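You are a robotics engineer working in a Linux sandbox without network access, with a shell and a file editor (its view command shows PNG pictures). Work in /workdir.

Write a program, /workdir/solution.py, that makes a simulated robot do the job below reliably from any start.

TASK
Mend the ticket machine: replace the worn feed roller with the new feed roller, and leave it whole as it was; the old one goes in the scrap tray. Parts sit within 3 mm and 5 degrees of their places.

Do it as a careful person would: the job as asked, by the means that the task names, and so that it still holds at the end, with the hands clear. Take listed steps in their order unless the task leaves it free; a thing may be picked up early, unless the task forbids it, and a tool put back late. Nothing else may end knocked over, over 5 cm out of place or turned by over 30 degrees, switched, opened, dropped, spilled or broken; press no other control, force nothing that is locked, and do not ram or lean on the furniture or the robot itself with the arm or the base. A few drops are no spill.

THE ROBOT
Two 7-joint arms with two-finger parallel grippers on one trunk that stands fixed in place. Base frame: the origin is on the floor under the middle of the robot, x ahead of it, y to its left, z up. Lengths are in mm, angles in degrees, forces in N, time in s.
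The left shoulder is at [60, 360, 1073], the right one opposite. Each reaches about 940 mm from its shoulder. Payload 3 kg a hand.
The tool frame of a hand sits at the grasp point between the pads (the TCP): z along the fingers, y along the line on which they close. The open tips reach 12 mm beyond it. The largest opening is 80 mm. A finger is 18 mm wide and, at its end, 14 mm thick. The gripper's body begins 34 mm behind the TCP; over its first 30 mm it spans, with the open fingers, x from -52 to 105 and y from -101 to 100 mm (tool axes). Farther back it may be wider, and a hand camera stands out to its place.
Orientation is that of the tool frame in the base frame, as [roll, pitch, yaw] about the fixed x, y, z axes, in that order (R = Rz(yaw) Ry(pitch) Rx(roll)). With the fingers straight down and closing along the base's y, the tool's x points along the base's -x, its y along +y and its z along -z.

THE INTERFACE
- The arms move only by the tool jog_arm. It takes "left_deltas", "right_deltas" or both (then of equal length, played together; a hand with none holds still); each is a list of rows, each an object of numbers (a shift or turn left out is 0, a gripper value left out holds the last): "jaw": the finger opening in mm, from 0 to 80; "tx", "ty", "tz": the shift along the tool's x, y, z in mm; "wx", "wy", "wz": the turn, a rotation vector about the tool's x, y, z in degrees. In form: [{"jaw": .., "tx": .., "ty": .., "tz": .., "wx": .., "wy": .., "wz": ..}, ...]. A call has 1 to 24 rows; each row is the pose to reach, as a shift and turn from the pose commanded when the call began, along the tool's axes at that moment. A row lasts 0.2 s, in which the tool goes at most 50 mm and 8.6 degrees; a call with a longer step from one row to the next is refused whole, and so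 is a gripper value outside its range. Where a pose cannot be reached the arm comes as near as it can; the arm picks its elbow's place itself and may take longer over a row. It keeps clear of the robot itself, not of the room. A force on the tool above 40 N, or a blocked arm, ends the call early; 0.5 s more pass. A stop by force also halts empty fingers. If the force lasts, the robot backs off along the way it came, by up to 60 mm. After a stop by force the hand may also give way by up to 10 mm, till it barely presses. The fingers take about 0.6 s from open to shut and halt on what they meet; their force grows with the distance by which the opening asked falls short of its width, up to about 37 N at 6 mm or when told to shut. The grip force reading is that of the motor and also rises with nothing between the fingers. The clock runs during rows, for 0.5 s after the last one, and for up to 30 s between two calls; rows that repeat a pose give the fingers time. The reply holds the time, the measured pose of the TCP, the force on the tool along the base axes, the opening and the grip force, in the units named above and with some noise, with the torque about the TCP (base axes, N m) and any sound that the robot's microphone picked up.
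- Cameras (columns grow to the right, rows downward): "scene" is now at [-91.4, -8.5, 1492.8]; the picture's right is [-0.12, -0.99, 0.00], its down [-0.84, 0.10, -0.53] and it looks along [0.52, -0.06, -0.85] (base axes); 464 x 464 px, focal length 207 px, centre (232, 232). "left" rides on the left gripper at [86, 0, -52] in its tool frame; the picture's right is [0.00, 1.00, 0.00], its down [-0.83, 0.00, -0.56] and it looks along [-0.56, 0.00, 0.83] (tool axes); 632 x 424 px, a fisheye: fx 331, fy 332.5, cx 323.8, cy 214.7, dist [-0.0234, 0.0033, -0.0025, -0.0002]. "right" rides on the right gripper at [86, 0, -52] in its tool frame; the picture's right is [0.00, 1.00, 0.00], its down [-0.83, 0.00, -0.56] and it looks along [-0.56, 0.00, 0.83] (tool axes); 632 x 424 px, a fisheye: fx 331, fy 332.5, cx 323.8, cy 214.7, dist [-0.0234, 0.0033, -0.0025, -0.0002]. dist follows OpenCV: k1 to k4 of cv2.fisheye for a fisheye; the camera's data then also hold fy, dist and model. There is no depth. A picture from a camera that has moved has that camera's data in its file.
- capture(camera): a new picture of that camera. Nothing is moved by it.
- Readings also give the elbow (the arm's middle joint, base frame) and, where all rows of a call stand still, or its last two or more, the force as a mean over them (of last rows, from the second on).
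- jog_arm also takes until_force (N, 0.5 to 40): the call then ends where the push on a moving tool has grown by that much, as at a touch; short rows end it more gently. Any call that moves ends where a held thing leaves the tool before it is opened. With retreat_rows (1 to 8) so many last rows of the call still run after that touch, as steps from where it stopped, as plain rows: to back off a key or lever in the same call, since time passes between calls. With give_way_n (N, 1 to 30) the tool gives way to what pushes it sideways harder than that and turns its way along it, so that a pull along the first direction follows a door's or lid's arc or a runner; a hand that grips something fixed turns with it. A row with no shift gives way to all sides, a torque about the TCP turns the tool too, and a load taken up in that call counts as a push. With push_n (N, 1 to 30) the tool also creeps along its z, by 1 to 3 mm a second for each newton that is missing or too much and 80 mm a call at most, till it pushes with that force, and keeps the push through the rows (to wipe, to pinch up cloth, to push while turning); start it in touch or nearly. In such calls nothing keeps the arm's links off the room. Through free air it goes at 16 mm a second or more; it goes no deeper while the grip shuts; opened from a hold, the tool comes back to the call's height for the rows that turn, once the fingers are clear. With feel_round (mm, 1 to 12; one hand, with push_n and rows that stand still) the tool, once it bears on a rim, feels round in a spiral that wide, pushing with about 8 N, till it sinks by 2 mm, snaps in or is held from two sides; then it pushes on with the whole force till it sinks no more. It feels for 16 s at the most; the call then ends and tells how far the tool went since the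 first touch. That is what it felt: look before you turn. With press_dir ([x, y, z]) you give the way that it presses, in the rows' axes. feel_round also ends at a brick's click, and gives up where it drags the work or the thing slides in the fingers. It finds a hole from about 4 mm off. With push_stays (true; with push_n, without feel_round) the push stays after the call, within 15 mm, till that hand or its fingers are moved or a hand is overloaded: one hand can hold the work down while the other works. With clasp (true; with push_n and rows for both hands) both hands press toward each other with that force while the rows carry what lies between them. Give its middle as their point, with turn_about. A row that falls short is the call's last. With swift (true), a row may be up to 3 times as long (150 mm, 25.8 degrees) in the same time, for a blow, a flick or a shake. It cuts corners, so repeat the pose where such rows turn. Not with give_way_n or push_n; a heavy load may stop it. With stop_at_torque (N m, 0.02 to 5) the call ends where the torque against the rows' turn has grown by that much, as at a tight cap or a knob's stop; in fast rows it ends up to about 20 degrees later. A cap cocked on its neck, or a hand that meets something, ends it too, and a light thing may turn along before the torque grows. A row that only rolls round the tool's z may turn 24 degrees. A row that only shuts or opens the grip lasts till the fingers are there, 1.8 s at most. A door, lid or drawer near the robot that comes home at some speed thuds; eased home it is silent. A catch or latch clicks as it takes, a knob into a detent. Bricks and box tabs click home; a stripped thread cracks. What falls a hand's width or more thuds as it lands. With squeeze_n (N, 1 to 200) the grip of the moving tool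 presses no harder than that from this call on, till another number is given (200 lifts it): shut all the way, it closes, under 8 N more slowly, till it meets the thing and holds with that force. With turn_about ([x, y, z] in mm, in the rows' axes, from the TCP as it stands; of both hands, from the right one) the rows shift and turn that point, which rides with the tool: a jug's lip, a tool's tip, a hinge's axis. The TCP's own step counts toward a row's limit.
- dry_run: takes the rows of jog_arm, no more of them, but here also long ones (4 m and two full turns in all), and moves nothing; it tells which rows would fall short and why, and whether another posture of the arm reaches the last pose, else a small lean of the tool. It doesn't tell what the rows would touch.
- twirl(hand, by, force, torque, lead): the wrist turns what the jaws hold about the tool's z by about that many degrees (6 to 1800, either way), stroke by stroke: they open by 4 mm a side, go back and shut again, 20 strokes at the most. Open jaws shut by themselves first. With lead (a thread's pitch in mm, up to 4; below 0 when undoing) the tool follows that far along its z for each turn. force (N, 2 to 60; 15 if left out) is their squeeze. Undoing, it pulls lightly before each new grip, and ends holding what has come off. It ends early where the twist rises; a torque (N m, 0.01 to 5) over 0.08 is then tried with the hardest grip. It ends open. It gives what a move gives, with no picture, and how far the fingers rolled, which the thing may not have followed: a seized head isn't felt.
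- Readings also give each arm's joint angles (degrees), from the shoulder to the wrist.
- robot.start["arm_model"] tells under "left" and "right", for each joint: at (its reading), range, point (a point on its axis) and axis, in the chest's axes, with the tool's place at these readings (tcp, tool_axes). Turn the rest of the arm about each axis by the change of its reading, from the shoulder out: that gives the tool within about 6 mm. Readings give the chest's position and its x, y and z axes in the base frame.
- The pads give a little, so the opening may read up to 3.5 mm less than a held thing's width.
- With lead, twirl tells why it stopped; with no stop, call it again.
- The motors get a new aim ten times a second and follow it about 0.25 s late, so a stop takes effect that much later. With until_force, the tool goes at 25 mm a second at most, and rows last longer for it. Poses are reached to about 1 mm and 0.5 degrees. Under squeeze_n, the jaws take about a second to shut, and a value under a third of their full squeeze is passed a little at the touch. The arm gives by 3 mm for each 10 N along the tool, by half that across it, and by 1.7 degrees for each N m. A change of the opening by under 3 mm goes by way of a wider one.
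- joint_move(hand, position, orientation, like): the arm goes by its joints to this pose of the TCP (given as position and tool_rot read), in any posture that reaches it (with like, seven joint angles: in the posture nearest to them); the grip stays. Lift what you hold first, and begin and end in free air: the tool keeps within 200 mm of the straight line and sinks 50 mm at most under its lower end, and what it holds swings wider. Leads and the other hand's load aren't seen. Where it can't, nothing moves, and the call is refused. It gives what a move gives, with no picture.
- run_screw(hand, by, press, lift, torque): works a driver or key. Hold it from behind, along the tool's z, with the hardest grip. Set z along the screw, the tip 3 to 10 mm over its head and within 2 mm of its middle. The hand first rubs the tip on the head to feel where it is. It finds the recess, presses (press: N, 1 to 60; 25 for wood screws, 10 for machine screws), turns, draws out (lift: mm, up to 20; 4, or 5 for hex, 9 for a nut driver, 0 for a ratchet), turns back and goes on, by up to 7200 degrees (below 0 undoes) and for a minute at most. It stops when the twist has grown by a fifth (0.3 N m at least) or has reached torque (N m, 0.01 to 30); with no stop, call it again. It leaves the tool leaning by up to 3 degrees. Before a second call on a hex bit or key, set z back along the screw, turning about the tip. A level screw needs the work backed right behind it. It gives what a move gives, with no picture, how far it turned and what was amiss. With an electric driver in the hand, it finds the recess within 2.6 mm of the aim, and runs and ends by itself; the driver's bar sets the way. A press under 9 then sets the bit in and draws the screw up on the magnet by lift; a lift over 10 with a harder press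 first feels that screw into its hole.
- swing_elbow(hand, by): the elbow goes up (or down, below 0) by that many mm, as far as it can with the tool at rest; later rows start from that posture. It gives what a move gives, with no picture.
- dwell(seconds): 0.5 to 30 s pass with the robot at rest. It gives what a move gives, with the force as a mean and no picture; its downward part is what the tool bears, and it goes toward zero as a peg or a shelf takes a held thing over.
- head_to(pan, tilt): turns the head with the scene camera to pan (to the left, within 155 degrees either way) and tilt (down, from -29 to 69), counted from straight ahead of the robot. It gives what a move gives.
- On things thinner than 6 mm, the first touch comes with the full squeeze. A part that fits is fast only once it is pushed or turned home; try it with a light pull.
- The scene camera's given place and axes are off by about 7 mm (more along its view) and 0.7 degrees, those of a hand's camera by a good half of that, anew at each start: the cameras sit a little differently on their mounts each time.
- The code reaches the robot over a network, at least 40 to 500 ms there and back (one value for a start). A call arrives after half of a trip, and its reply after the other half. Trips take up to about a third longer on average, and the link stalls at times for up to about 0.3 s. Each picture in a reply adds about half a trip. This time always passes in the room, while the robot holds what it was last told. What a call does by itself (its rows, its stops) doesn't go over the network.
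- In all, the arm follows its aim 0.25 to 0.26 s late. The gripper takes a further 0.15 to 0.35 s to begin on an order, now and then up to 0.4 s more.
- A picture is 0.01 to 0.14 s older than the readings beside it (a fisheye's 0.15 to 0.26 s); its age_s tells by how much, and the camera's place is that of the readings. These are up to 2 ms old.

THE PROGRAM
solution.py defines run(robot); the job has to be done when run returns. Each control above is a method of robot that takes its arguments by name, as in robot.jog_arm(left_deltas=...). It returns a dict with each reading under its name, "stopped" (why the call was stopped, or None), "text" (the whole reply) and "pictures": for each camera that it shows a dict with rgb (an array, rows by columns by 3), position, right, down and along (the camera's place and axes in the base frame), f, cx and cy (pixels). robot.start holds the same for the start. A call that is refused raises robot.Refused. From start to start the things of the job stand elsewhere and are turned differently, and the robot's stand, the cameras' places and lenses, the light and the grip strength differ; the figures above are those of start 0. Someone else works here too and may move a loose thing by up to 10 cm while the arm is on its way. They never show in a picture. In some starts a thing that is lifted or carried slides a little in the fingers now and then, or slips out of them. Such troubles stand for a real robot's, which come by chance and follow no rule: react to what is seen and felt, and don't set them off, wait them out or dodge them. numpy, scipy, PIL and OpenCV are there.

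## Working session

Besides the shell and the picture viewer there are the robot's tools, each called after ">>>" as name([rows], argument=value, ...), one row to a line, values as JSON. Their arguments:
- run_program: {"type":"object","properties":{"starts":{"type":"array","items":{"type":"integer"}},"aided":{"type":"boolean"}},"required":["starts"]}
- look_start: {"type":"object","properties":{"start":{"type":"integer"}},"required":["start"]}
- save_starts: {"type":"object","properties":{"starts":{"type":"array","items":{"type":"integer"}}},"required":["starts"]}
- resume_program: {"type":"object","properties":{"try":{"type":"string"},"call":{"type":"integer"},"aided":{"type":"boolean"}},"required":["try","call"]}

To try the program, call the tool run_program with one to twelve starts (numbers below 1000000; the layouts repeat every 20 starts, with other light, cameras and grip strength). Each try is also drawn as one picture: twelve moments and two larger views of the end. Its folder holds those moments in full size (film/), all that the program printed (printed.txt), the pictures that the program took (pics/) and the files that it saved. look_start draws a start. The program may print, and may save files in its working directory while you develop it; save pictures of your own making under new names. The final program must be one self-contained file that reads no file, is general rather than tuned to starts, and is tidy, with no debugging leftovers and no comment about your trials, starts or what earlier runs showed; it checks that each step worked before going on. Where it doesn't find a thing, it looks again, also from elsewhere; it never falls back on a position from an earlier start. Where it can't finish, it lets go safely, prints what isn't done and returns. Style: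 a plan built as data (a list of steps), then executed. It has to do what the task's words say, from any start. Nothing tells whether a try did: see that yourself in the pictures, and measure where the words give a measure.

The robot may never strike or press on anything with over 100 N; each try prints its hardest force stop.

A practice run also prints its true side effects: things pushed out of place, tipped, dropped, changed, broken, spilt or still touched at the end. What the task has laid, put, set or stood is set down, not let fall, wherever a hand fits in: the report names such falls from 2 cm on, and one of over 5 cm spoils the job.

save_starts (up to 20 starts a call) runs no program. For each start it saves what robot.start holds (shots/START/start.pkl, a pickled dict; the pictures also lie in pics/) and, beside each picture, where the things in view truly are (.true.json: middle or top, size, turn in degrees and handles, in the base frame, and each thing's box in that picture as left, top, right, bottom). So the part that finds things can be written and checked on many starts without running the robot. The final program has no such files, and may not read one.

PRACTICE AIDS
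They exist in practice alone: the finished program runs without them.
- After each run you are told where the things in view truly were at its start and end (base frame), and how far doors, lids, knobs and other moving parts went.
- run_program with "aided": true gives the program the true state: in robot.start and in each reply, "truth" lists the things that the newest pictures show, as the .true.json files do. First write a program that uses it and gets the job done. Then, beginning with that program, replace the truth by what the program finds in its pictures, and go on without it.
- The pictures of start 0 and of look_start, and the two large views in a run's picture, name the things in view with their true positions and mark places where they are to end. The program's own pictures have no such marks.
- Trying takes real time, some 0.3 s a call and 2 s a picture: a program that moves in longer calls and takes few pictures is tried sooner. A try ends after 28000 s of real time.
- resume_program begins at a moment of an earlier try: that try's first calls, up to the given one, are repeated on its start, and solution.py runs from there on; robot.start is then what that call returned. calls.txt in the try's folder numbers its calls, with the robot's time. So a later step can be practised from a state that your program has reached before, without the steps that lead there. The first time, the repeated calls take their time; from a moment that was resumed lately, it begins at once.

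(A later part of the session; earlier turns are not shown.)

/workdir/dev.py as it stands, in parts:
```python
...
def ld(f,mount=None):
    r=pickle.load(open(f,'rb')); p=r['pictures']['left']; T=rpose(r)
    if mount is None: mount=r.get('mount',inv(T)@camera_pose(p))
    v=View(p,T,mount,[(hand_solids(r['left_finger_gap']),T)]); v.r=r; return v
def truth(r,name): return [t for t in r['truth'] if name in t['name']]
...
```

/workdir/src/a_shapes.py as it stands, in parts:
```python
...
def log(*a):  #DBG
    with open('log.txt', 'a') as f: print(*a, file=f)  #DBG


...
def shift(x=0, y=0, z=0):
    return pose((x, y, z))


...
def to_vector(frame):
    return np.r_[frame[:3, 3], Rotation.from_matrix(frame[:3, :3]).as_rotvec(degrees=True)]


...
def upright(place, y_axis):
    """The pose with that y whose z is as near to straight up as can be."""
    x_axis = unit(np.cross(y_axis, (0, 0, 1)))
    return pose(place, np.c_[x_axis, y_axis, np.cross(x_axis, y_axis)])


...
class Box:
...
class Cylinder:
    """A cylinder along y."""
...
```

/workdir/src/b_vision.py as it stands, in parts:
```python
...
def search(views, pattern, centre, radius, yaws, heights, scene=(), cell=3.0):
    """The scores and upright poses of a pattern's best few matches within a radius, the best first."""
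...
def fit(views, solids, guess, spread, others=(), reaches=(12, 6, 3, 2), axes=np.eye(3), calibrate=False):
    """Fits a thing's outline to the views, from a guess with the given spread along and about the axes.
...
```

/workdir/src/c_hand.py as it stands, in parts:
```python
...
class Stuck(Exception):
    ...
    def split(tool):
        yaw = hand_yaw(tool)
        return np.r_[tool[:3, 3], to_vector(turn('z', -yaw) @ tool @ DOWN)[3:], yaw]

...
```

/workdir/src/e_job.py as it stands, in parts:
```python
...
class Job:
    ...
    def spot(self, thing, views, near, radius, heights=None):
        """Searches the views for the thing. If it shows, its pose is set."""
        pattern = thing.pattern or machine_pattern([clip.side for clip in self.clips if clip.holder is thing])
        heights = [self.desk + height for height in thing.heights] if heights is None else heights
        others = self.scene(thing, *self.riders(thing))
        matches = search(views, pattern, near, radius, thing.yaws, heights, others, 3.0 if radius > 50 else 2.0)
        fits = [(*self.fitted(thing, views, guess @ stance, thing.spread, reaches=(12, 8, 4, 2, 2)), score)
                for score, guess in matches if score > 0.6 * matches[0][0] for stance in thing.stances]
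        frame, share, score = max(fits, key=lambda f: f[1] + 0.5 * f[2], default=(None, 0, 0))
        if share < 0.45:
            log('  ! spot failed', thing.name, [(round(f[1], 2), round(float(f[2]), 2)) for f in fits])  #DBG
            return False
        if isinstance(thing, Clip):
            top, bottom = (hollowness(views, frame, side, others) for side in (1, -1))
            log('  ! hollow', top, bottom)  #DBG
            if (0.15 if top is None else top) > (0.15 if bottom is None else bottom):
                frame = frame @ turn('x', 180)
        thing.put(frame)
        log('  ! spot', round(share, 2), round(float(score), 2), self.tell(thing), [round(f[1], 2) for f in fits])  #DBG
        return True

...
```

>>> run_program(starts=[8,9,12,13], aided=true)

```text
start 8: the program ran to its end; ended at 239 s after 111 calls; force stops 0; side effects: none; picture: runs/013_start8/film.png
truly, at the start (base frame, mm): ticket machine middle [542.0, -64.0, 824.0], turned -86.0 degrees; new feed roller middle [562.0, 54.0, 799.0], turned -90.0 degrees; bearing clip middle [504.0, -17.0, 846.0], turned -86.0 degrees; bearing clip middle [510.0, -116.0, 846.0], turned -86.0 degrees; worn feed roller middle [506.0, -61.0, 831.0], turned 4.0 degrees; kiosk scrap top [596.0, 182.0, 784.0], turned -70.0 degrees; scrap tray middle [596.0, 182.0, 791.0], turned -70.0 degrees; rubber stamp middle [810.0, -310.0, 909.0], turned -80.0 degrees; parcel scale tare button middle [726.0, -100.0, 844.0], slid to -0.0 (shut 0.0, open 2.0); ink pad middle [830.0, -450.0, 878.0], turned -90.0 degrees
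truly, at the end (base frame, mm): ticket machine middle [541.0, -63.0, 824.0], turned -86.0 degrees; new feed roller middle [506.0, -61.0, 831.0], turned 5.0 degrees; bearing clip middle [503.0, -16.0, 846.0], turned -86.0 degrees; bearing clip middle [510.0, -115.0, 846.0], turned -86.0 degrees; worn feed roller middle [597.0, 183.0, 792.0], turned -70.0 degrees; kiosk scrap top [596.0, 182.0, 784.0], turned -70.0 degrees; scrap tray middle [596.0, 182.0, 791.0], turned -70.0 degrees; parcel scale middle [845.0, -40.0, 970.0], turned -90.0 degrees; parcel scale tare button middle [726.0, -100.0, 844.0], slid to -0.0 (shut 0.0, open 2.0)
truly, parts that move: parcel scale tare button slides from 0 (shut) to 2 (open) mm: -0 at the start, -0 to -0 on the way, -0 at the end
Done: the new roller is clipped in, and the worn one is in the scrap tray.

start 9: the program ran to its end; ended at 217 s after 116 calls; force stops 0; side effects: none; picture: runs/013_start9/film.png
truly, at the start (base frame, mm): ticket machine middle [492.0, 35.0, 824.0], turned -95.0 degrees; new feed roller middle [462.0, 154.0, 799.0], turned -90.0 degrees; bearing clip middle [462.0, 87.0, 846.0], turned -95.0 degrees; bearing clip middle [453.0, -11.0, 846.0], turned -95.0 degrees; worn feed roller middle [457.0, 43.0, 831.0], turned -5.0 degrees; kiosk scrap top [462.0, 245.0, 784.0], turned -80.0 degrees; rubber stamp middle [710.0, -210.0, 909.0], turned -80.0 degrees; parcel scale tare button middle [626.0, 0.0, 844.0], slid to -0.0 (shut 0.0, open 2.0); ink pad middle [730.0, -350.0, 878.0], turned -90.0 degrees; scrap tray middle [462.0, 245.0, 791.0], turned -80.0 degrees; parcel scale middle [745.0, 60.0, 970.0], turned -90.0 degrees; stapler arm middle [970.0, -272.0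, 911.0], turned to -0.0 degrees (shut 0.0, open 9.0); marker pen middle [650.0, -520.0, 879.0], turned -20.0 degrees; stapler middle [970.0, -270.0, 886.0], turned -75.0 degrees
truly, at the end (base frame, mm): ticket machine middle [492.0, 35.0, 824.0], turned -95.0 degrees; new feed roller middle [458.0, 44.0, 831.0], turned 175.0 degrees; bearing clip middle [461.0, 88.0, 846.0], turned -95.0 degrees; bearing clip middle [453.0, -11.0, 846.0], turned -95.0 degrees; worn feed roller middle [463.0, 245.0, 792.0], turned 100.0 degrees; kiosk scrap top [463.0, 245.0, 784.0], turned -80.0 degrees; scrap tray middle [463.0, 245.0, 791.0], turned -80.0 degrees; marker pen middle [650.0, -520.0, 879.0], turned -20.0 degrees; parcel scale tare button middle [626.0, 0.0, 844.0], slid to -0.0 (shut 0.0, open 2.0); parcel scale middle [745.0, 60.0, 970.0], turned -90.0 degrees; ink pad middle [730.0, -350.0, 878.0], turned -90.0 degrees
truly, parts that move: parcel scale tare button slides from 0 (shut) to 2 (open) mm: -0 at the start, -0 to -0 on the way, -0 at the end; stapler arm turns from 0 (shut) to 9 (open) degrees: -0 at the start, -0 to -0 on the way, -0 at the end
the gear side clip did not go home: trying again
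Done: the new roller is clipped in, and the worn one is in the scrap tray.

start 12: the program ran to its end; ended at 218 s after 110 calls; force stops 0; side effects: none; picture: runs/013_start12/film.png
truly, at the start (base frame, mm): ticket machine middle [415.0, 49.0, 824.0], turned -92.0 degrees; new feed roller middle [412.0, 154.0, 799.0], turned -90.0 degrees; bearing clip middle [381.0, 100.0, 846.0], turned -92.0 degrees; bearing clip middle [378.0, 1.0, 846.0], turned -92.0 degrees; worn feed roller middle [380.0, 56.0, 831.0], turned -164.0 degrees; kiosk scrap top [445.0, 227.0, 784.0], turned -90.0 degrees; rubber stamp middle [660.0, -210.0, 909.0], turned -80.0 degrees; scrap tray middle [445.0, 227.0, 791.0], turned -90.0 degrees; parcel scale tare button middle [576.0, 0.0, 844.0], slid to -0.0 (shut 0.0, open 2.0); parcel scale middle [695.0, 60.0, 970.0], turned -90.0 degrees; ink pad middle [680.0, -350.0, 878.0], turned -90.0 degrees; stapler arm middle [920.0, -272.0, 911.0], turned to -0.0 degrees (shut 0.0, open 9.0); stapler middle [920.0, -270.0, 886.0], turned -75.0 degrees
truly, at the end (base frame, mm): ticket machine middle [414.0, 50.0, 824.0], turned -92.0 degrees; new feed roller middle [380.0, 57.0, 831.0], turned 178.0 degrees; bearing clip middle [381.0, 101.0, 846.0], turned -92.0 degrees; bearing clip middle [377.0, 2.0, 846.0], turned -92.0 degrees; worn feed roller middle [446.0, 226.0, 792.0], turned -89.0 degrees; kiosk scrap top [445.0, 227.0, 784.0], turned -90.0 degrees; scrap tray middle [445.0, 227.0, 791.0], turned -90.0 degrees; marker pen middle [600.0, -520.0, 879.0], turned -20.0 degrees; parcel scale tare button middle [576.0, 0.0, 844.0], slid to -0.0 (shut 0.0, open 2.0); parcel scale middle [695.0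, 60.0, 970.0], turned -90.0 degrees; ink pad middle [680.0, -350.0, 878.0], turned -90.0 degrees; calculator middle [720.0, -620.0, 880.0], turned -98.0 degrees
truly, parts that move: parcel scale tare button slides from 0 (shut) to 2 (open) mm: -0 at the start, -0 to -0 on the way, -0 at the end; stapler arm turns from 0 (shut) to 9 (open) degrees: -0 at the start, -0 to -0 on the way, -0 at the end
Done: the new roller is clipped in, and the worn one is in the scrap tray.

start 13: the program ran to its end; ended at 244 s after 115 calls; force stops 0; side effects: none; picture: runs/013_start13/film.png
truly, at the start (base frame, mm): ticket machine middle [548.0, -10.0, 824.0], turned -89.0 degrees; new feed roller middle [512.0, 104.0, 799.0], turned -90.0 degrees; bearing clip middle [512.0, 39.0, 846.0], turned -89.0 degrees; bearing clip middle [515.0, -60.0, 846.0], turned -89.0 degrees; worn feed roller middle [513.0, -6.0, 831.0], turned 1.0 degrees; kiosk scrap top [519.0, 220.0, 784.0], turned -83.0 degrees; rubber stamp middle [760.0, -260.0, 909.0], turned -80.0 degrees; ink pad middle [780.0, -400.0, 878.0], turned -90.0 degrees; parcel scale tare button middle [676.0, -50.0, 844.0], slid to -0.0 (shut 0.0, open 2.0); scrap tray middle [519.0, 220.0, 791.0], turned -83.0 degrees; parcel scale middle [795.0, 10.0, 970.0], turned -90.0 degrees; marker pen middle [700.0, -570.0, 879.0], turned -20.0 degrees; stapler arm middle [1020.0, -322.0, 911.0], turned to -0.0 degrees (shut 0.0, open 9.0)
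truly, at the end (base frame, mm): ticket machine middle [548.0, -10.0, 824.0], turned -89.0 degrees; new feed roller middle [513.0, -5.0, 831.0], turned -179.0 degrees; bearing clip middle [512.0, 39.0, 846.0], turned -89.0 degrees; bearing clip middle [514.0, -60.0, 846.0], turned -89.0 degrees; worn feed roller middle [520.0, 219.0, 792.0], turned 97.0 degrees; kiosk scrap top [519.0, 220.0, 784.0], turned -83.0 degrees; scrap tray middle [519.0, 220.0, 791.0], turned -83.0 degrees; parcel scale tare button middle [676.0, -50.0, 844.0], slid to -0.0 (shut 0.0, open 2.0); parcel scale middle [795.0, 10.0, 970.0], turned -90.0 degrees; marker pen middle [700.0, -570.0, 879.0], turned -20.0 degrees
truly, parts that move: parcel scale tare button slides from 0 (shut) to 2 (open) mm: -0 at the start, -0 to -0 on the way, -0 at the end; stapler arm turns from 0 (shut) to 9 (open) degrees: -0 at the start, -0 to -0 on the way, -0 at the end
the gear side clip is not in the fingers: trying again
Done: the new roller is clipped in, and the worn one is in the scrap tray.
```

```bash
cd /workdir; sed -i "s/('  after','  roomiest','  in hand','  free')/('  after','  roomiest','  in hand','  free','  down','  seat')/; s/elif l.startswith('  !'): show=True/elif l.startswith('  !'): show=view>4 or 'fail' in l/" digest.py; python digest.py 013
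```

```text
== runs/013_start8
v19  measure 0.75 change [-0.01 0. 0.07 -0.01 3.9 -0.08] held new roller [506.8 -59.9 859.1] yaw 4.1 lean 86 TRUE off [-0.2 -0.9 -0.9] yaw 19.0 tilt 94
== runs/013_start9
v27  ! setback the gear side clip did not go home
== runs/013_start12
== runs/013_start13
v6  jog 18 None {} t 43.5 at [508.4 321.8 ... F [0.5, -0.1, 0.1] gap 0.0 stopped in row 18 (left hand): the held thing left the tool; the commanded pose is now the measured one 
v6  ! setback the gear side clip is not in the fingers
v8  ! hollow -0.044855352 None
v8  ! spot 0.99 1.0 gear side clip [500.7 298.4 790.6] yaw 5.0 lean 2 TRUE off [-0.3 0.4 0.6] yaw -85.0 tilt 0 [np.float64(0.99), np.float64(0.79), np.float64(0.69), np.float64(0.66), np.float64(0.61), np.float64(
v11  ! hollow -0.034010325 None
v11  ! spot 1.0 0.98 gear side clip [500.6 298.1 789.8] yaw 4.4 lean 1 TRUE off [-0.4 0.1 -0.2] yaw -85.0 tilt 0 [np.float64(1.0), np.float64(0.79), np.float64(0.69), np.float64(0.75), np.float64(0.49), np.float64(
```

```bash
cd /workdir; cat > sh.sh <<'E'
#!/bin/bash
awk "/view $2\$/,/view $3\$/" /workdir/runs/$1/log.txt | tr -s ' ' | sed "s/(left hand): the force on the tool changed.*asked/touch/; s/; the commanded pose is now the measured one//; s/; the commanded pose now lies on.*got//; s/err \[[^]]*\]//; s/'press_dir': \[[^]]*\]//; s/\[np.float.*//" | cut -c1-${4:-200}
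E
chmod +x sh.sh; ./sh.sh 013_start9 26 29; sed -i 's/\[round(f\[1\], 2) for f in fits\])  #DBG/np.array([f[1] for f in fits]))  #DBG/' src/e_job.py
python - <<'E'
import glob,re,numpy as np,collections
D=collections.defaultdict(list)
for f in glob.glob('/workdir/runs/01[013]_*/log.txt'):
    if re.search('011_start(9|12|13)/',f): continue
    prev=''
    for l in open(f):
        if l.startswith('   jog'): gap=float(re.search(r'gap (\S+)',l).group(1))
        m=re.match(r'  measure (\S+) change \[.*?\] (?:held )?(\w+ \w+).*?yaw (\S+).*TRUE off \[(.*?)\]',l)
        if m:
            off=np.array(m.group(4).split(),float); a=np.radians(float(m.group(3))); n=m.group(2).replace('gear','').replace('far','')
            held=(n==' side' and 30<gap<34) or ('roller' in n and 14<gap<18)
            if abs(off).max()<4: D[n,held].append([off[0]*np.cos(a)+off[1]*np.sin(a),-off[0]*np.sin(a)+off[1]*np.cos(a),off[2],float(m.group(1))])
for k,v in D.items(): v=np.array(v); print(k,len(v),v.mean(0).round(2),v.std(0).round(2),np.sort(v[:,3])[:4])
E
```

```text
 view 26
 measure 1.0 change [-0.46 -0.71 -0.66 -0.02 2.83 -0.13] held gear side clip [447.8 346.8 814.3] yaw 0.7 lean 2 TRUE off [-0.2 -0.2 -0.7] yaw -89.0 tilt 0
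 roomiest 0.7 3.0 (2, -96, 49)
 jog 17 None {} t 174.8 at [462.4 84.9 882.3] -95.4  F [0.9, 0.1, 0.2] gap 32.6 
 view 27
 measure 0.98 change [-0.15 -0.06 0.06 -0.06 1.06 0.03] held gear side clip [462.5 86.4 876.6] yaw -5.3 lean 1 TRUE off [-0.5 -0.6 -0.4] yaw -95.0 tilt 2
 measure 0.88 change [-0.23 0.3 0. 0. 0. 0.08] ticket machine [492.1 35.6 824. ] yaw -5.3 lean 0 TRUE off [0.1 0.6 0. ] yaw -95.0 tilt 0
 jog 6 None {'until_force': 6} t 177.8 at [460.9 88.2 861.3] -95.4  F [0.8, 0.3, 0.1] gap 32.6 
 jog 8 None {'until_force': 3} t 179.3 at [461.1 88.1 857.6] -95.4  F [1.3, 0.0, 0.4] gap 32.6 stopped in row 4 touch 
 after touch [-0.75 1.31 5.79]
 jog 6 None {'push_n': 8, , 'feel_round': 3} t 184.7 at [460.9 88.7 857.2] -95.5  F [1.6, -0.3, -0.2] gap 32.6 stopped in row 6 (left hand): it sank and bears again, or is held from two sides 
 after feel [-0.93 1.83 5.38]
 ! setback the gear side clip did not go home
 jog 5 None {} t 186.3 at [460.1 89.1 877.7] -95.5  F [-0.2, -0.3, 0.3] gap 32.6 
 roomiest 0.8 2.8 (3, -95, 49)
 jog 4 None {} t 187.7 at [461.7 86.9 882.3] -95.5  F [-1.2, 0.5, 0.0] gap 32.6 
 view 28
 measure 0.98 change [ 0.06 0.01 -0.07 -0.01 0.18 -0.06] held gear side clip [461.8 88.4 876.6] yaw -5.3 lean 0 TRUE off [-0.2 0.4 -0.4] yaw -95.0 tilt 3
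 measure 0.85 change [ 0.01 -0.17 0. 0. 0. 0.1 ] ticket machine [492.1 35.5 824. ] yaw -5.2 lean 0 TRUE off [0.1 0.5 0. ] yaw -95.0 tilt 0
 jog 6 None {'until_force': 6} t 190.7 at [461.9 86.3 861.8] -95.5  F [0.6, -0.3, -0.3] gap 32.6 
 jog 8 None {'until_force': 3} t 192.1 at [461.8 86.5 857.3] -95.5  F [-0.7, 0.9, -0.4] gap 32.6 stopped in row 4 touch 
 after touch [ 0.19 -0. 5.56]
 jog 6 None {'push_n': 8, , 'feel_round': 3} t 194.0 at [461.3 86.5 851.7] -95.4  F [0.0, -1.7, -0.7] gap 32.6 stopped in row 6 (left hand): it sank and bears again, or is held from two sides snap
 after feel [-0.31 0.02 -0.02]
 jog 4 49 {} t 195.7 at [461.3 86.6 851.7] -95.4  F [0.6, -0.4, 0.9] gap 48.7 
 jog 5 None {} t 197.3 at [461.8 88.4 891.3] -95.4  F [-0.5, -0.1, -0.1] gap 48.7 
 view 29
('ticket machine', False) 202 [-0.07  0.13  0.38  0.8 ] [0.39 0.37 0.25 0.09] [0.5  0.53 0.59 0.59]
('new roller', False) 40 [-0.25  0.15  0.38  0.88] [0.22 0.37 0.25 0.1 ] [0.7  0.71 0.74 0.75]
('scrap tray', False) 21 [ 0.03 -0.05  0.37  0.82] [0.64 0.58 0.25 0.12] [0.58 0.61 0.64 0.64]
(' side', True) 221 [-0.14 -0.46 -0.03  0.97] [0.51 0.45 0.43 0.06] [0.37 0.65 0.65 0.79]
('worn roller', True) 56 [ 0.06 -0.26  0.58  0.63] [0.32 0.8  0.63 0.04] [0.53 0.56 0.56 0.57]
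('new roller', True) 56 [-0.02 -1.04  0.02  0.77] [0.4  0.54 0.55 0.08] [0.53 0.56 0.58 0.59]
(' side', False) 44 [-0.13 -0.06 -0.03  1.  ] [0.44 0.43 0.38 0.  ] [1. 1. 1. 1.]
('worn roller', False) 4 [ 0.21 -0.24  0.8   0.74] [0.46 0.37 0.3  0.04] [0.68 0.75 0.77 0.78]
```

```bash
cd /workdir; cat > t8.py <<'E'
from dev import *
import re
S={'new':[],'worn':[],'clip':[]}
for d in glob.glob('runs/01[01]_*'):
    if re.search('011_start(9|12|13)$',d): continue
    for k,ids in (('new',(19,20)),('worn',(15,16)),('clip',(11,25))):
        for i in ids:
            v=ld(f'{d}/v{i:02d}.pkl'); T=v.carrier
            t=min(truth(v.r,{'new':'new feed','worn':'worn feed','clip':'clip'}[k]),key=lambda t:norm(t['centre']-T[:3,3]))
            P=upright(t['centre'],T[:3,0])
            if k!='clip': P=P@shift(0,-5)
            S[k].append((v,P))
def ev(k,solids,tag):
    R=[]
    for v,P in S[k]:
        F,q=fit([v],solids,P,(4,.5,3,1,6,1),axes=v.carrier[:3,:3]); R.append([*to_vector(inv(P)@F)[:4],q])
    R=np.array(R); print(k,tag,R.mean(0),R.std(0))
def rol(r,look,gr=7.7,g0=60,g1=65,cr=5,c1=43.2,L=38.8): return [Cylinder(-L,L,r,look),Cylinder(39,c1,cr,'white'),Cylinder(-c1,-39,cr,'white'),Cylinder(-55,g0,3),Cylinder(g0,g1,gr,'white')]
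if __name__=='__main__':
  for kw in [{},dict(gr=7.9),dict(gr=8.1),dict(gr=7.5),dict(g0=59.5,g1=64.5),dict(g0=60,g1=64.5),dict(g0=59.5,g1=65),dict(cr=4.8),dict(c1=43),dict(L=38.4)]: ev('new',rol(8.4,'rubber',**kw),kw)
  for r in (8.2,8.5): ev('new',rol(r,'rubber'),r)
  for r in (8,8.2,8.4): ev('worn',rol(r,'any'),r)
  for sz,b in [((16.4,8.4,10),1.6),((16.3,8.3,10),1.6),((16.3,8.4,9.8),1.6),((16.4,8.2,9.8),1.6),((16.4,8.4,10),2),((16.4,8.4,10),1.2)]: ev('clip',[Box(-np.array(sz),sz,'green',b)],(sz,b))
E
python t8.py
```

```text
new {} [-0.01 -1.11  0.03 -0.71  0.79] [0.33 0.54 0.55 0.5  0.04]
new {'gr': 7.9} [-0.01 -1.47  0.   -1.09  0.75] [0.35 0.7  0.68 0.78 0.06]
new {'gr': 8.1} [-0.   -1.83  0.01 -1.5   0.72] [0.37 0.91 0.75 1.04 0.06]
new {'gr': 7.5} [-0.01 -0.68  0.07 -0.23  0.8 ] [0.33 0.44 0.39 0.28 0.05]
new {'g0': 59.5, 'g1': 64.5} [ 0.06 -0.69  0.62 -1.05  0.74] [0.37 0.63 0.75 0.99 0.06]
new {'g0': 60, 'g1': 64.5} [-0.   -0.67  0.23 -0.48  0.78] [0.32 0.62 0.46 0.5  0.05]
new {'g0': 59.5, 'g1': 65} [ 0.02 -1.16  0.33 -1.19  0.76] [0.35 0.56 0.85 1.01 0.05]
new {'cr': 4.8} [ 0.02 -0.93  0.33 -0.67  0.76] [0.35 0.51 0.65 0.71 0.05]
new {'c1': 43} [-0.02 -1.09  0.01 -0.68  0.8 ] [0.33 0.53 0.54 0.5  0.04]
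new {'L': 38.4} [-0.01 -0.93  0.04 -0.58  0.79] [0.33 0.5  0.47 0.38 0.05]
new 8.2 [ 0.02 -0.9   0.33 -0.88  0.77] [0.32 0.47 0.55 0.53 0.04]
new 8.5 [-0.04 -1.31 -0.17 -0.68  0.79] [0.34 0.61 0.58 0.52 0.05]
worn 8 [ 0.04 -0.07  0.65 -0.48  0.64] [0.33 0.95 0.87 0.96 0.04]
worn 8.2 [ 0.03 -0.21  0.5  -0.46  0.75] [0.36 0.74 0.59 0.61 0.04]
worn 8.4 [ 0.02 -0.52  0.13 -0.43  0.85] [0.36 0.29 0.4  0.37 0.04]
clip ((16.4, 8.4, 10), 1.6) [-0.06 -0.36  0.06  0.5   0.9 ] [0.22 0.43 0.4  0.87 0.18]
clip ((16.3, 8.3, 10), 1.6) [-0.11  0.11  0.38  1.02  0.91] [0.31 0.41 0.39 1.09 0.18]
clip ((16.3, 8.4, 9.8), 1.6) [-0.15  0.46  0.59 -0.56  0.92] [0.39 0.35 0.37 0.6  0.18]
clip ((16.4, 8.2, 9.8), 1.6) [-0.17  0.55  0.57 -2.59  0.91] [0.37 0.36 0.44 2.15 0.17]
clip ((16.4, 8.4, 10), 2) [-0.1   0.46  0.57 -0.23  0.91] [0.33 0.36 0.38 0.76 0.19]
clip ((16.4, 8.4, 10), 1.2) [-0.07 -1.16 -0.42  1.7   0.91] [0.2  0.48 0.37 1.54 0.18]
```

```bash
cd /workdir && ls && cat build.sh && cat src/a_shapes.py src/b_vision.py
```

```text
a.png
b.png
build.sh
c.png
crop.py
dev.py
digest.py
e1.py
e2.py
e3.py
e4.py
e5.py
e6.py
e7.py
e8.py
lib.py
lib2.py
m0.png
m1.png
mk.sh
mont.py
p4.pkl
pics
runs
sh.sh
shots
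solution.py
src
start0
t1.py
t2.py
t3.py
t4.py
t5.py
t6.py
t7.py
t8.py
tab.py
vis.py
#!/bin/bash
cd /workdir
if [ "$1" = final ]; then cat src/[a-e]_*.py | grep -v '#DBG$' > solution.py; else cat src/[a-e]_*.py > solution.py; fi
python -c "import ast;ast.parse(open('solution.py').read())" && wc -l solution.py
"""Mends the ticket machine: clips off, worn roller to the scrap tray, new roller in, clips on.

The left hand does the work. Things are found by their colours in the pictures and measured by
fitting the outlines of their shapes. Lengths are in mm, angles in degrees, poses 4 x 4 matrices.
"""
import itertools
import pickle, os  #DBG

import cv2
import numpy as np
from numpy.linalg import inv, norm
from scipy.ndimage import gaussian_filter1d, map_coordinates, maximum_filter
from scipy.spatial.transform import Rotation
np.set_printoptions(precision=2, suppress=True, linewidth=200)  #DBG
def log(*a):  #DBG
    with open('log.txt', 'a') as f: print(*a, file=f)  #DBG


# ---------------------------------------------------------------- poses

def pose(place=(0, 0, 0), axes=np.eye(3)):
    result = np.eye(4)
    result[:3, :3], result[:3, 3] = axes, place
    return result


def shift(x=0, y=0, z=0):
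    return pose((x, y, z))


def turn(axis, angle):
    return pose(axes=Rotation.from_euler(axis, angle, degrees=True).as_matrix())


def from_vector(vector):
    """The pose of a shift and a rotation vector."""
    return pose(vector[:3], Rotation.from_rotvec(vector[3:], degrees=True).as_matrix())


def to_vector(frame):
    return np.r_[frame[:3, 3], Rotation.from_matrix(frame[:3, :3]).as_rotvec(degrees=True)]


def apply(frame, points):
    return np.asarray(points, float) @ frame[:3, :3].T + frame[:3, 3]


def unit(vectors):
    return vectors / np.maximum(norm(vectors, axis=-1, keepdims=True), 1e-9)


def heading(frame):
    """The turn about the vertical, told by where the frame's y points."""
    return np.degrees(np.arctan2(-frame[0, 1], frame[1, 1]))


def wrap(angle):
    return (angle + 180) % 360 - 180


def lean(direction):
    """The angle between a direction and straight up."""
    return np.degrees(np.arccos(np.clip(direction[2], -1, 1)))


def upright(place, y_axis):
    """The pose with that y whose z is as near to straight up as can be."""
    x_axis = unit(np.cross(y_axis, (0, 0, 1)))
    return pose(place, np.c_[x_axis, y_axis, np.cross(x_axis, y_axis)])


# ---------------------------------------------------------------- solids
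# A solid with a "look" has an outline that can be fitted; one without only hides and obstructs.

class Box:
    def __init__(self, low, high, look=None, bevel=0.0):
        self.low, self.high = np.array(low, float), np.array(high, float)
        self.look, self.bevel = look, bevel

    def moved(self, *by):
        return Box(self.low + by, self.high + by, self.look, self.bevel)

    def distance(self, points):
        out = np.maximum(self.low - points, points - self.high)
        return norm(np.maximum(out, 0), axis=-1) + np.minimum(out.max(-1), 0)

    def skin(self, spacing=5.0):
        axes = [np.linspace(a, b, int((b - a) / spacing) + 2) for a, b in zip(self.low, self.high)]
        points = np.stack(np.meshgrid(*axes), -1).reshape(-1, 3)
        return points[self.distance(points) > -1e-6]

    def hit(self, eye, rays):
        """How far each ray goes till it meets the solid."""
        inset = 0.4 * self.bevel + 0.05
        a, b = (self.low + inset - eye) / rays, (self.high - inset - eye) / rays
        enter, leave = np.minimum(a, b).max(-1), np.maximum(a, b).min(-1)
        return np.where((enter < leave) & (leave > 0), enter, np.inf)

    def outline(self, eye):
        """Points on the outline as seen from the eye, and their outward normals."""
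        middle, half = (self.low + self.high) / 2, (self.high - self.low) / 2 - self.bevel
        points, normals = [np.zeros((0, 3))], [np.zeros((0, 3))]
        for k, a, b in itertools.product(range(3), (-1, 1), (-1, 1)):
            i, j = (k + 1) % 3, (k + 2) % 3
            edge, normal = middle.copy(), np.zeros(3)
            edge[[i, j]] += a * half[i], b * half[j]
            sight = eye - edge
            if (a * sight[i] > 0) == (b * sight[j] > 0) or half[k] < 1.5:
                continue
            normal[[i, j]] = sight[j], -sight[i]
            normal = unit(normal) * np.sign(a * normal[i] + b * normal[j])
            along = np.linspace(-1, 1, int(np.clip(half[k] * 1.2, 4, 24))) * (half[k] - 1)
            points.append(edge + self.bevel * normal + np.outer(along, np.eye(3)[k]))
            normals.append(np.tile(normal, (len(along), 1)))
        return np.vstack(points), np.vstack(normals)


class Cylinder:
    """A cylinder along y."""

    def __init__(self, start, end, radius, look=None, x=0, z=0):
        self.start, self.end, self.radius, self.look = start, end, radius, look
        self.centre = np.array([x, 0, z], float)

    def moved(self, x, y, z):
        return Cylinder(self.start + y, self.end + y, self.radius, self.look, self.centre[0] + x, self.centre[2] + z)

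    @staticmethod
    def ring(angles):
        return np.c_[np.cos(angles), np.zeros(len(angles)), np.sin(angles)]

    def distance(self, points):
        x, y, z = np.moveaxis(points - self.centre, -1, 0)
        out = np.stack([np.hypot(x, z) - self.radius, np.maximum(self.start - y, y - self.end)], -1)
        return norm(np.maximum(out, 0), axis=-1) + np.minimum(out.max(-1), 0)

    def skin(self, spacing=5.0):
        ring = self.centre + self.radius * self.ring(np.arange(12) * np.pi / 6)
        count = int((self.end - self.start) / spacing) + 2
        return np.vstack([ring + (0, y, 0) for y in np.linspace(self.start, self.end, count)])

    def hit(self, eye, rays):
        x, y, z = eye - self.centre
        flat = rays[:, 0] ** 2 + rays[:, 2] ** 2
        nearest = -(x * rays[:, 0] + z * rays[:, 2]) / flat
        depth = nearest ** 2 - (x * x + z * z - (self.radius - 0.05) ** 2) / flat
        half = np.sqrt(np.maximum(depth, 0))
        a, b = (self.start + 0.05 - y) / rays[:, 1], (self.end - 0.05 - y) / rays[:, 1]
        enter = np.maximum(nearest - half, np.minimum(a, b))
        leave = np.minimum(nearest + half, np.maximum(a, b))
        return np.where((enter < leave) & (leave > 0), enter, np.inf)

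    def outline(self, eye):
        eye, axis = eye - self.centre, np.array([0.0, 1, 0])
        facing = np.arctan2(eye[2], eye[0])
        seen = np.arccos(min(self.radius / np.hypot(eye[0], eye[2]), 1))
        along = np.linspace(self.start + 1.2, self.end - 1.2, int(np.clip((self.end - self.start) / 2, 3, 40)))
        points, normals = [], []
        for angle in (facing - seen, facing + seen):
            out = self.ring(np.full(len(along), angle))
            points.append(self.radius * out + np.outer(along, axis))
            normals.append(out)
        spread = np.linspace(-0.85, 0.85, 14)
        for y, side in ((self.start, -1), (self.end, 1)):
            end_seen = side * (eye[1] - y) > 0
            out = self.ring(facing + (np.pi + spread * (np.pi - seen) if end_seen else spread * seen))
            rim = self.radius * out + y * axis
            normal = unit(np.cross(np.cross(out, axis), eye - rim))
            points.append(rim)
            normals.append(normal * np.sign(np.sum(normal * (out + side * axis), 1))[:, None])
        return np.vstack(points) + self.centre, np.vstack(normals)


def cast(eye, rays, scene):
    """The distance to, and the solid of, each ray's first hit in a list of (solids, pose)."""
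    nearest, struck = np.full(len(rays), np.inf), np.full(len(rays), None)
    for solids, frame in scene:
        local_eye, local_rays = apply(inv(frame), eye), rays @ frame[:3, :3] + 1e-9
        for solid in solids:
            reach = solid.hit(local_eye, local_rays)
            struck[reach < nearest] = solid
            nearest = np.minimum(nearest, reach)
    return nearest, struck


def clearances(points, scene):
    """How near the points come to each solid of the scene."""
    return np.array([solid.distance(local).min() for solids, frame in scene
                     for local in [apply(inv(frame), points)] for solid in solids])


def skin(solids):
    return np.vstack([solid.skin() for solid in solids])


# ---------------------------------------------------------------- the things
# The machine's origin is the middle of its roller: x runs to its back, y to its gears.
# A roller's gear is at +y. A clip is open toward -z. The tray's origin is under its middle.

AXLE_HEIGHT = 51.0      # of the machine's roller over the desk
DECK, POST_TOP, POST_Y = -11.0, 11.0, 49.5
SEATS = {'gear side': shift(0, POST_Y, 15), 'far side': shift(0, -POST_Y, 15)}
POST = [Box((-12.8, -4.8, DECK), (-3.6, 4.8, 10.8), 'black'), Box((3.6, -4.8, DECK), (12.8, 4.8, 10.8), 'black'),
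        Box((-4, -4.8, DECK), (4, 4.8, -3), 'black')]
MACHINE = [Box((-40, -70, DECK - 2.5), (110, 70, DECK), 'steel', 1.2),
           Box((-39.5, -69.5, -AXLE_HEIGHT), (109.5, 69.5, DECK - 2.5)),
           Cylinder(-40, 40, 25, x=82, z=13),                                               # paper roll
           Box((60, 41, DECK), (104, 44, 24)), Box((60, -44, DECK), (104, -41, 24)),        # its cheeks
           Cylinder(38, 59, 8.5, x=31, z=-3), Cylinder(60, 65, 8, x=15.5, z=-2),            # motor, drive gear
           *(part.moved(0, y, 0) for y in (POST_Y, -POST_Y) for part in POST)]
CLIP_SIZE = np.array([16.4, 8.4, 10.0])
CLIP = [Box(-CLIP_SIZE, CLIP_SIZE, 'green', 1.6)]
SPINDLE = [Cylinder(39, 43.2, 5, 'white'), Cylinder(-43.2, -39, 5, 'white'), Cylinder(-55, 60, 3),
           Cylinder(60, 65, 7.7, 'white')]
ROLLER_RADIUS = 8.4
NEW_ROLLER = [Cylinder(-38.8, 38.8, ROLLER_RADIUS, 'rubber'), *SPINDLE]
WORN_ROLLER = [Cylinder(-38.8, 38.8, 8.0, 'any'), *SPINDLE]
CRADLE_HEIGHT = 19.0    # of the new roller over the desk
CRADLE = [Box((-14, -55, -CRADLE_HEIGHT), (14, 55, -16)),
          *(Box((x, y, -16), (x + 10, y + 8, 4)) for x in (-14, 4) for y in (-53.5, 45.5))]
TRAY_FLOOR = 4.0
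TRAY_OUTLINE = [Box((-32.3, -79.3, 2), (32.3, 79.3, 22.5), 'red', 2.0)]
TRAY = [Box((-33, -80, 0), (33, 80, TRAY_FLOOR)),
        *(Box((x, -80, 0), (x + 3, 80, 22)) for x in (-33, 30)),
        *(Box((-33, y, 0), (33, y + 3, 22)) for y in (-80, 77))]

DOWN = turn('y', 180)   # the tool with its fingers down and its camera toward the robot
CAMERA_PITCH = 56.0     # how steeply the hand's camera then looks down


def hand_solids(gap):
    """The gripper in the tool frame: finger tips, finger roots, body, rear block and camera."""
    g = gap / 2
    return [Box((-9, g, -10), (9, g + 14, 12)), Box((-9, -g - 14, -10), (9, -g, 12)),
            Box((-11, g + 3, -34), (11, g + 26, -12)), Box((-11, -g - 26, -34), (11, -g - 3, -12)),
            Box((-22, -101, -90), (22, 101, -34)), Box((-52, -17, -80), (-22, 17, -45))]


CAMERA_BODY = Box((72, -14, -78), (105, 14, -40))


# ---------------------------------------------------------------- pictures

def ramp(values, low, high):
    return np.clip((values - low) / (high - low), 0, 1)


def camera_pose(picture):
    axes = np.array([picture['right'], picture['down'], picture['along']], float).T
    return pose(picture['position'], Rotation.from_matrix(axes).as_matrix())


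class View:
    """A picture, with the pose of what carries its camera, the camera's pose on that, and what is in front of it."""

    def __init__(self, picture, carrier, mount, foreground=()):
        self.rgb = picture['rgb'].astype(np.float32)
        self.focal = np.array([picture['f'], picture.get('fy', picture['f'])])
        self.centre, self.dist = np.array([picture['cx'], picture['cy']]), picture.get('dist')
        self.carrier, self.mount, self.foreground = carrier, mount, list(foreground)
        r, g, b = np.moveaxis(cv2.GaussianBlur(self.rgb, (0, 0), 0.6), -1, 0)
        total = r + g + b + 20
        green = ramp((g - r) / total, 0.05, 0.11) * ramp((g - b) / total, -0.01, 0.03)
        red = ramp((r - 2 * g + b) / total, 0.1, 0.2)
        wood = ramp((g - b) / total, 0.07, 0.14) * ramp((r - g) / total, 0, 0.04) * (1 - red)
        grey = 1 - ramp(np.hypot(r - g, g - b) / total, 0.08, 0.13)
        light = ramp(np.log(total / np.percentile(total, 90)), -0.95, -0.35)
        self.cues = {'green': green, 'red': red, 'wood': wood, 'grey': grey, 'pale': grey * light,
                     'dark': grey * (1 - light), 'tan': grey * light * ramp((r - b) / total, 0, 0.04)}

    @property
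    def frame(self):
        return self.carrier @ self.mount

    @property
    def eye(self):
        return self.frame[:3, 3]

    def project(self, points, mount=None):
        local = apply(inv(self.frame if mount is None else self.carrier @ mount), points)
        if self.dist is None:
            return local[:, :2] / np.maximum(local[:, 2:], 1e-6) * self.focal + self.centre
        radius = np.maximum(norm(local[:, :2], axis=1), 1e-9)
        angle = np.arctan2(radius, local[:, 2])
        bent = angle * np.polyval([*self.dist[::-1], 1], angle ** 2)
        return local[:, :2] * (bent / radius)[:, None] * self.focal + self.centre

    def contains(self, pixels, margin=3):
        height, width = self.rgb.shape[:2]
        inside = np.all((pixels > margin) & (pixels < (width - margin, height - margin)), axis=1)
        return inside & (norm(pixels - self.centre, axis=1) < 0.52 * width)

    def sample(self, image, pixels):
        return map_coordinates(image, [pixels[..., 1], pixels[..., 0]], order=1, mode='nearest')

    def hidden(self, points, scene=()):
        """Which points lie out of the picture, or behind the foreground or the scene's solids."""
        reach, _ = cast(self.eye, unit(points - self.eye), [*self.foreground, *scene])
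        return (reach < norm(points - self.eye, axis=1) - 0.5) | ~self.contains(self.project(points))

    def edges(self, pixels, normals, look, reach):
        """How far along each normal an edge of that look lies, and how strong it is."""
        steps = np.arange(-reach - 2, reach + 2.01, 0.5)
        line = pixels[:, None] + steps[:, None] * normals[:, None]
        across = (normals[:, ::-1] * (-1, 1))[:, None]
        colours = np.stack([np.mean([self.sample(self.rgb[..., c], line + k * across) for k in (-1, 0, 1)], 0)
                            for c in range(3)], -1)
        fall = -2 * gaussian_filter1d(colours, 1.5, axis=1, order=1, mode='nearest')
        slope = norm(fall, axis=-1) if look == 'any' else fall @ LOOKS[look]
        near = slope * np.exp(-0.5 * (steps / (0.9 * reach)) ** 2)
        rows, peak = np.arange(len(pixels)), np.argmax(near[:, 3:-3], axis=1) + 3
        for _ in range(2):
            peak += np.argmax([slope[rows, peak + k] for k in (-1, 0, 1)], axis=0) - 1
        a, b, c = (slope[rows, peak + k] for k in (-1, 0, 1))
        found = steps[peak] + 0.25 * np.clip((a - c) / np.minimum(a - 2 * b + c, -1e-6), -1, 1)
        return found, np.where((b >= a) & (b >= c), b, 0)


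# The mix of red, green and blue that falls off from a solid to what lies around it.
LOOKS = {'green': (-0.8, 1, -0.2), 'red': (0.6, -1.2, 0.6), 'steel': (-1, 0, 1), 'white': (0, 0, 1),
         'black': (-0.33, -0.33, -0.33), 'rubber': (-0.8, -0.2, 0)}


# ---------------------------------------------------------------- finding things
# A pattern lists (cue, weight, height, rectangles); a rectangle is (x0, x1, y0, y1) in the thing's frame.

def mirrored(x0, x1, y0, y1):
    return [(x0, x1, y0, y1), (-x1, -x0, y0, y1)]


def machine_pattern(seats):
    pattern = [('pale', 0.3, DECK, [(-38, -16, -68, 68), (16, 50, -68, 34)]),
               ('pale', -0.3, DECK, [(-54, -44, -68, 68), (-38, 50, 74, 84), (-38, 50, -84, -74)]),
               ('pale', 0.1, 36, [(68, 96, -38, 38)])]
    for name, seat in SEATS.items():
        y = seat[1, 3]
        pattern.append(('green', 0.3, 20, [(-15, 15, y - 7, y + 7)]) if name in seats
                       else ('dark', 0.3, 3, [(-12, 12, y - 4, y + 4)]))
    return pattern


def roller_pattern(cue):
    return [(cue, 0.7, 0, [(-6, 6, -36, 36)]), (cue, -0.7, 0, mirrored(10, 15, -36, 36)),
            ('pale', 0.15, 0, [(-6, 6, 60, 65)]), ('pale', 0.15, 0, [(-4, 4, 39, 44), (-4, 4, -44, -39)]),
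            (cue, -0.3, 0, mirrored(5, 9, 45, 58) + mirrored(5, 9, -58, -45))]


TRAY_PATTERN = [('red', 1, 18, [(-30, 30, -77, 77)]),
                ('red', -1, 18, mirrored(38, 46, -77, 77) + [(-30, 30, 85, 93), (-30, 30, -93, -85)])]
CLIP_PATTERN = [('green', 1, 0, [(-15, 15, -7, 7)]),
                ('green', -0.5, 0, mirrored(24, 30, -10, 10) + [(-15, 15, 18, 24), (-15, 15, -24, -18)])]


def plan_grid(centre, radius, height, cell):
    steps = np.arange(-radius, radius + cell / 2, cell)
    x, y = np.meshgrid(centre[0] + steps, centre[1] + steps, indexing='ij')
    return np.stack([x, y, np.full_like(x, height)], -1)


def flatten(views, cues, grid, scene=()):
    """Each cue as it would lie on a grid of points: its mean over the views that see a point."""
    points = grid.reshape(-1, 3)
    sights = [(view, view.project(points), ~view.hidden(points, scene)) for view in views]
    count = np.maximum(sum(seen * 1 for *_, seen in sights), 1)
    return {cue: np.float32(sum(view.sample(view.cues[cue], pixels) * seen for view, pixels, seen in sights) / count)
            .reshape(grid.shape[:2]) for cue in cues}


def search(views, pattern, centre, radius, yaws, heights, scene=(), cell=3.0):
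    """The scores and upright poses of a pattern's best few matches within a radius, the best first."""
    extent = int(max(np.hypot(max(map(abs, r[:2])), max(map(abs, r[2:])))
                     for *_, rectangles in pattern for r in rectangles) / cell) + 1
    grid, offsets = plan_grid(centre, radius + extent * cell, 0, cell), plan_grid((0, 0), extent * cell, 0, cell)
    cues, rises = {cue for cue, *_ in pattern}, {rise for _, _, rise, _ in pattern}
    maps = {height + rise: flatten(views, cues, grid + (0, 0, height + rise), scene)
            for height in heights for rise in rises}
    peaks = []
    for yaw in yaws:
        x, y, _ = np.moveaxis(apply(turn('z', -yaw), offsets), -1, 0)
        masks = [sum(ramp(np.minimum(x - x0, x1 - x), -cell / 2, cell / 2)
                     * ramp(np.minimum(y - y0, y1 - y), -cell / 2, cell / 2) for x0, x1, y0, y1 in rectangles)
                 for *_, rectangles in pattern]
        for height in heights:
            score = sum(weight * cv2.matchTemplate(maps[height + rise][cue], np.float32(mask / mask.sum()), cv2.TM_CCORR)
                        for (cue, weight, rise, _), mask in zip(pattern, masks))
            summits = np.argwhere((score == maximum_filter(score, 7)) & (score > 0.1))
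            peaks += [(score[i, j], *grid[i + extent, j + extent, :2], height, yaw) for i, j in summits]
    best = []
    for score, x, y, z, yaw in sorted(peaks, reverse=True)[:500]:
        if len(best) < 3 and all(norm(frame[:2, 3] - (x, y)) > 20 for _, frame in best):
            best.append((score, shift(x, y, z) @ turn('z', yaw)))
    return best


def match_outline(view, solids, frame, others, reach):
    """The outline's points that should show, with the edge found near each: its place, normal and strength."""
    scene, eye, matches = [(solids, frame), *others, *view.foreground], view.eye, []
    for solid in solids:
        if solid.look is None:
            continue
        points, normals = solid.outline(apply(inv(frame), eye))
        world, outward = apply(frame, points), normals @ frame[:3, :3].T
        pixels, distance = view.project(world), norm(world - eye, axis=1)
        shown = view.contains(pixels, reach) & (cast(eye, unit(world - 0.9 * outward - eye), scene)[1] == solid)
        for step in (0.3, 1.2):
            behind, what = cast(eye, unit(world + step * outward - eye), scene)
            shown &= (behind > distance - 2) & np.array([getattr(s, 'look', None) != solid.look for s in what], bool)
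        if shown.any():
            across = unit(view.project(world + 0.1 * outward) - pixels)[shown]
            found, strength = view.edges(pixels[shown], across, solid.look, reach)
            trust = (strength > 2) * (0.3 if solid.look == 'steel' else 1.0)
            matches.append(np.c_[points[shown], pixels[shown] + found[:, None] * across, across, trust])
    return np.vstack(matches) if matches else np.zeros((0, 8))


def fit(views, solids, guess, spread, others=(), reaches=(12, 6, 3, 2), axes=np.eye(3), calibrate=False):
    """Fits a thing's outline to the views, from a guess with the given spread along and about the axes.

    Returns its pose and the share of its outline that lies on edges. With calibrate, the hand camera's
    place on its mount is fitted too, and left in the views.
    """
    spread = np.r_[spread, np.array([4, 4, 4, 0.5, 0.5, 0.5]) * calibrate]
    free, mount, pivot = np.flatnonzero(spread), views[0].mount, pose(guess[:3, 3], axes)
    state, share = np.zeros(12), 0.0

    def placed(values):
        return pivot @ from_vector(values[:6]) @ inv(pivot) @ guess

    def misses(values):
        frame, moved = placed(values), mount @ from_vector(values[6:])
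        return np.concatenate([np.sum((view.project(apply(frame, m[:, :3]), moved) - m[:, 3:5]) * m[:, 5:7], 1)
                               for view, m in zip(views, matches)])

    for reach in reaches:
        matches = [match_outline(view, solids, placed(state), others, reach) for view in views]
        trust = np.concatenate([m[:, 7] for m in matches])
        if np.count_nonzero(trust) < 12:
            return guess, 0.0
        miss = misses(state)
        slopes = np.stack([(misses(state + 1e-3 * np.eye(12)[k]) - miss) / 1e-3 for k in free], 1)
        stiffness, step = 1 / spread[free] ** 2, np.zeros(len(free))
        for scale in np.geomspace(reach, max(reach / 5, 0.5), 10):
            weights = trust / (1 + ((miss + slopes @ step) / scale) ** 2)
            step = -np.linalg.solve(slopes.T @ (slopes * weights[:, None]) + np.diag(stiffness),
                                    slopes.T @ (weights * miss) + stiffness * state[free])
        state[free] += step
        share = np.mean((trust > 0) & (np.abs(miss + slopes @ step) < 1.3))
        for view in views:
            view.mount = mount @ from_vector(state[6:])
    return placed(state), share


def hollowness(views, frame, side, scene):
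    """How much darker than its rim the middle of a clip's top (side 1) or bottom (-1) shows; None if unseen."""
    along, z = np.linspace(-11, 11, 9), side * CLIP_SIZE[2]
    middle = apply(frame, [(x, y, z) for x in along for y in (-3, 0, 3)])
    rim = apply(frame, [(x, y, z) for x in along for y in (-6.8, 6.8)])
    contrasts = []
    for view in views:
        facing = side * frame[:3, 2] @ unit(view.eye - middle.mean(0))
        if facing > 0.3 and view.hidden(middle, scene).mean() < 0.5:
            inner, outer = (np.median(view.sample(view.rgb[..., 1], view.project(points))) for points in (middle, rim))
            contrasts.append(np.log((outer + 1) / (inner + 1)))
    return np.mean(contrasts) if contrasts else None
```

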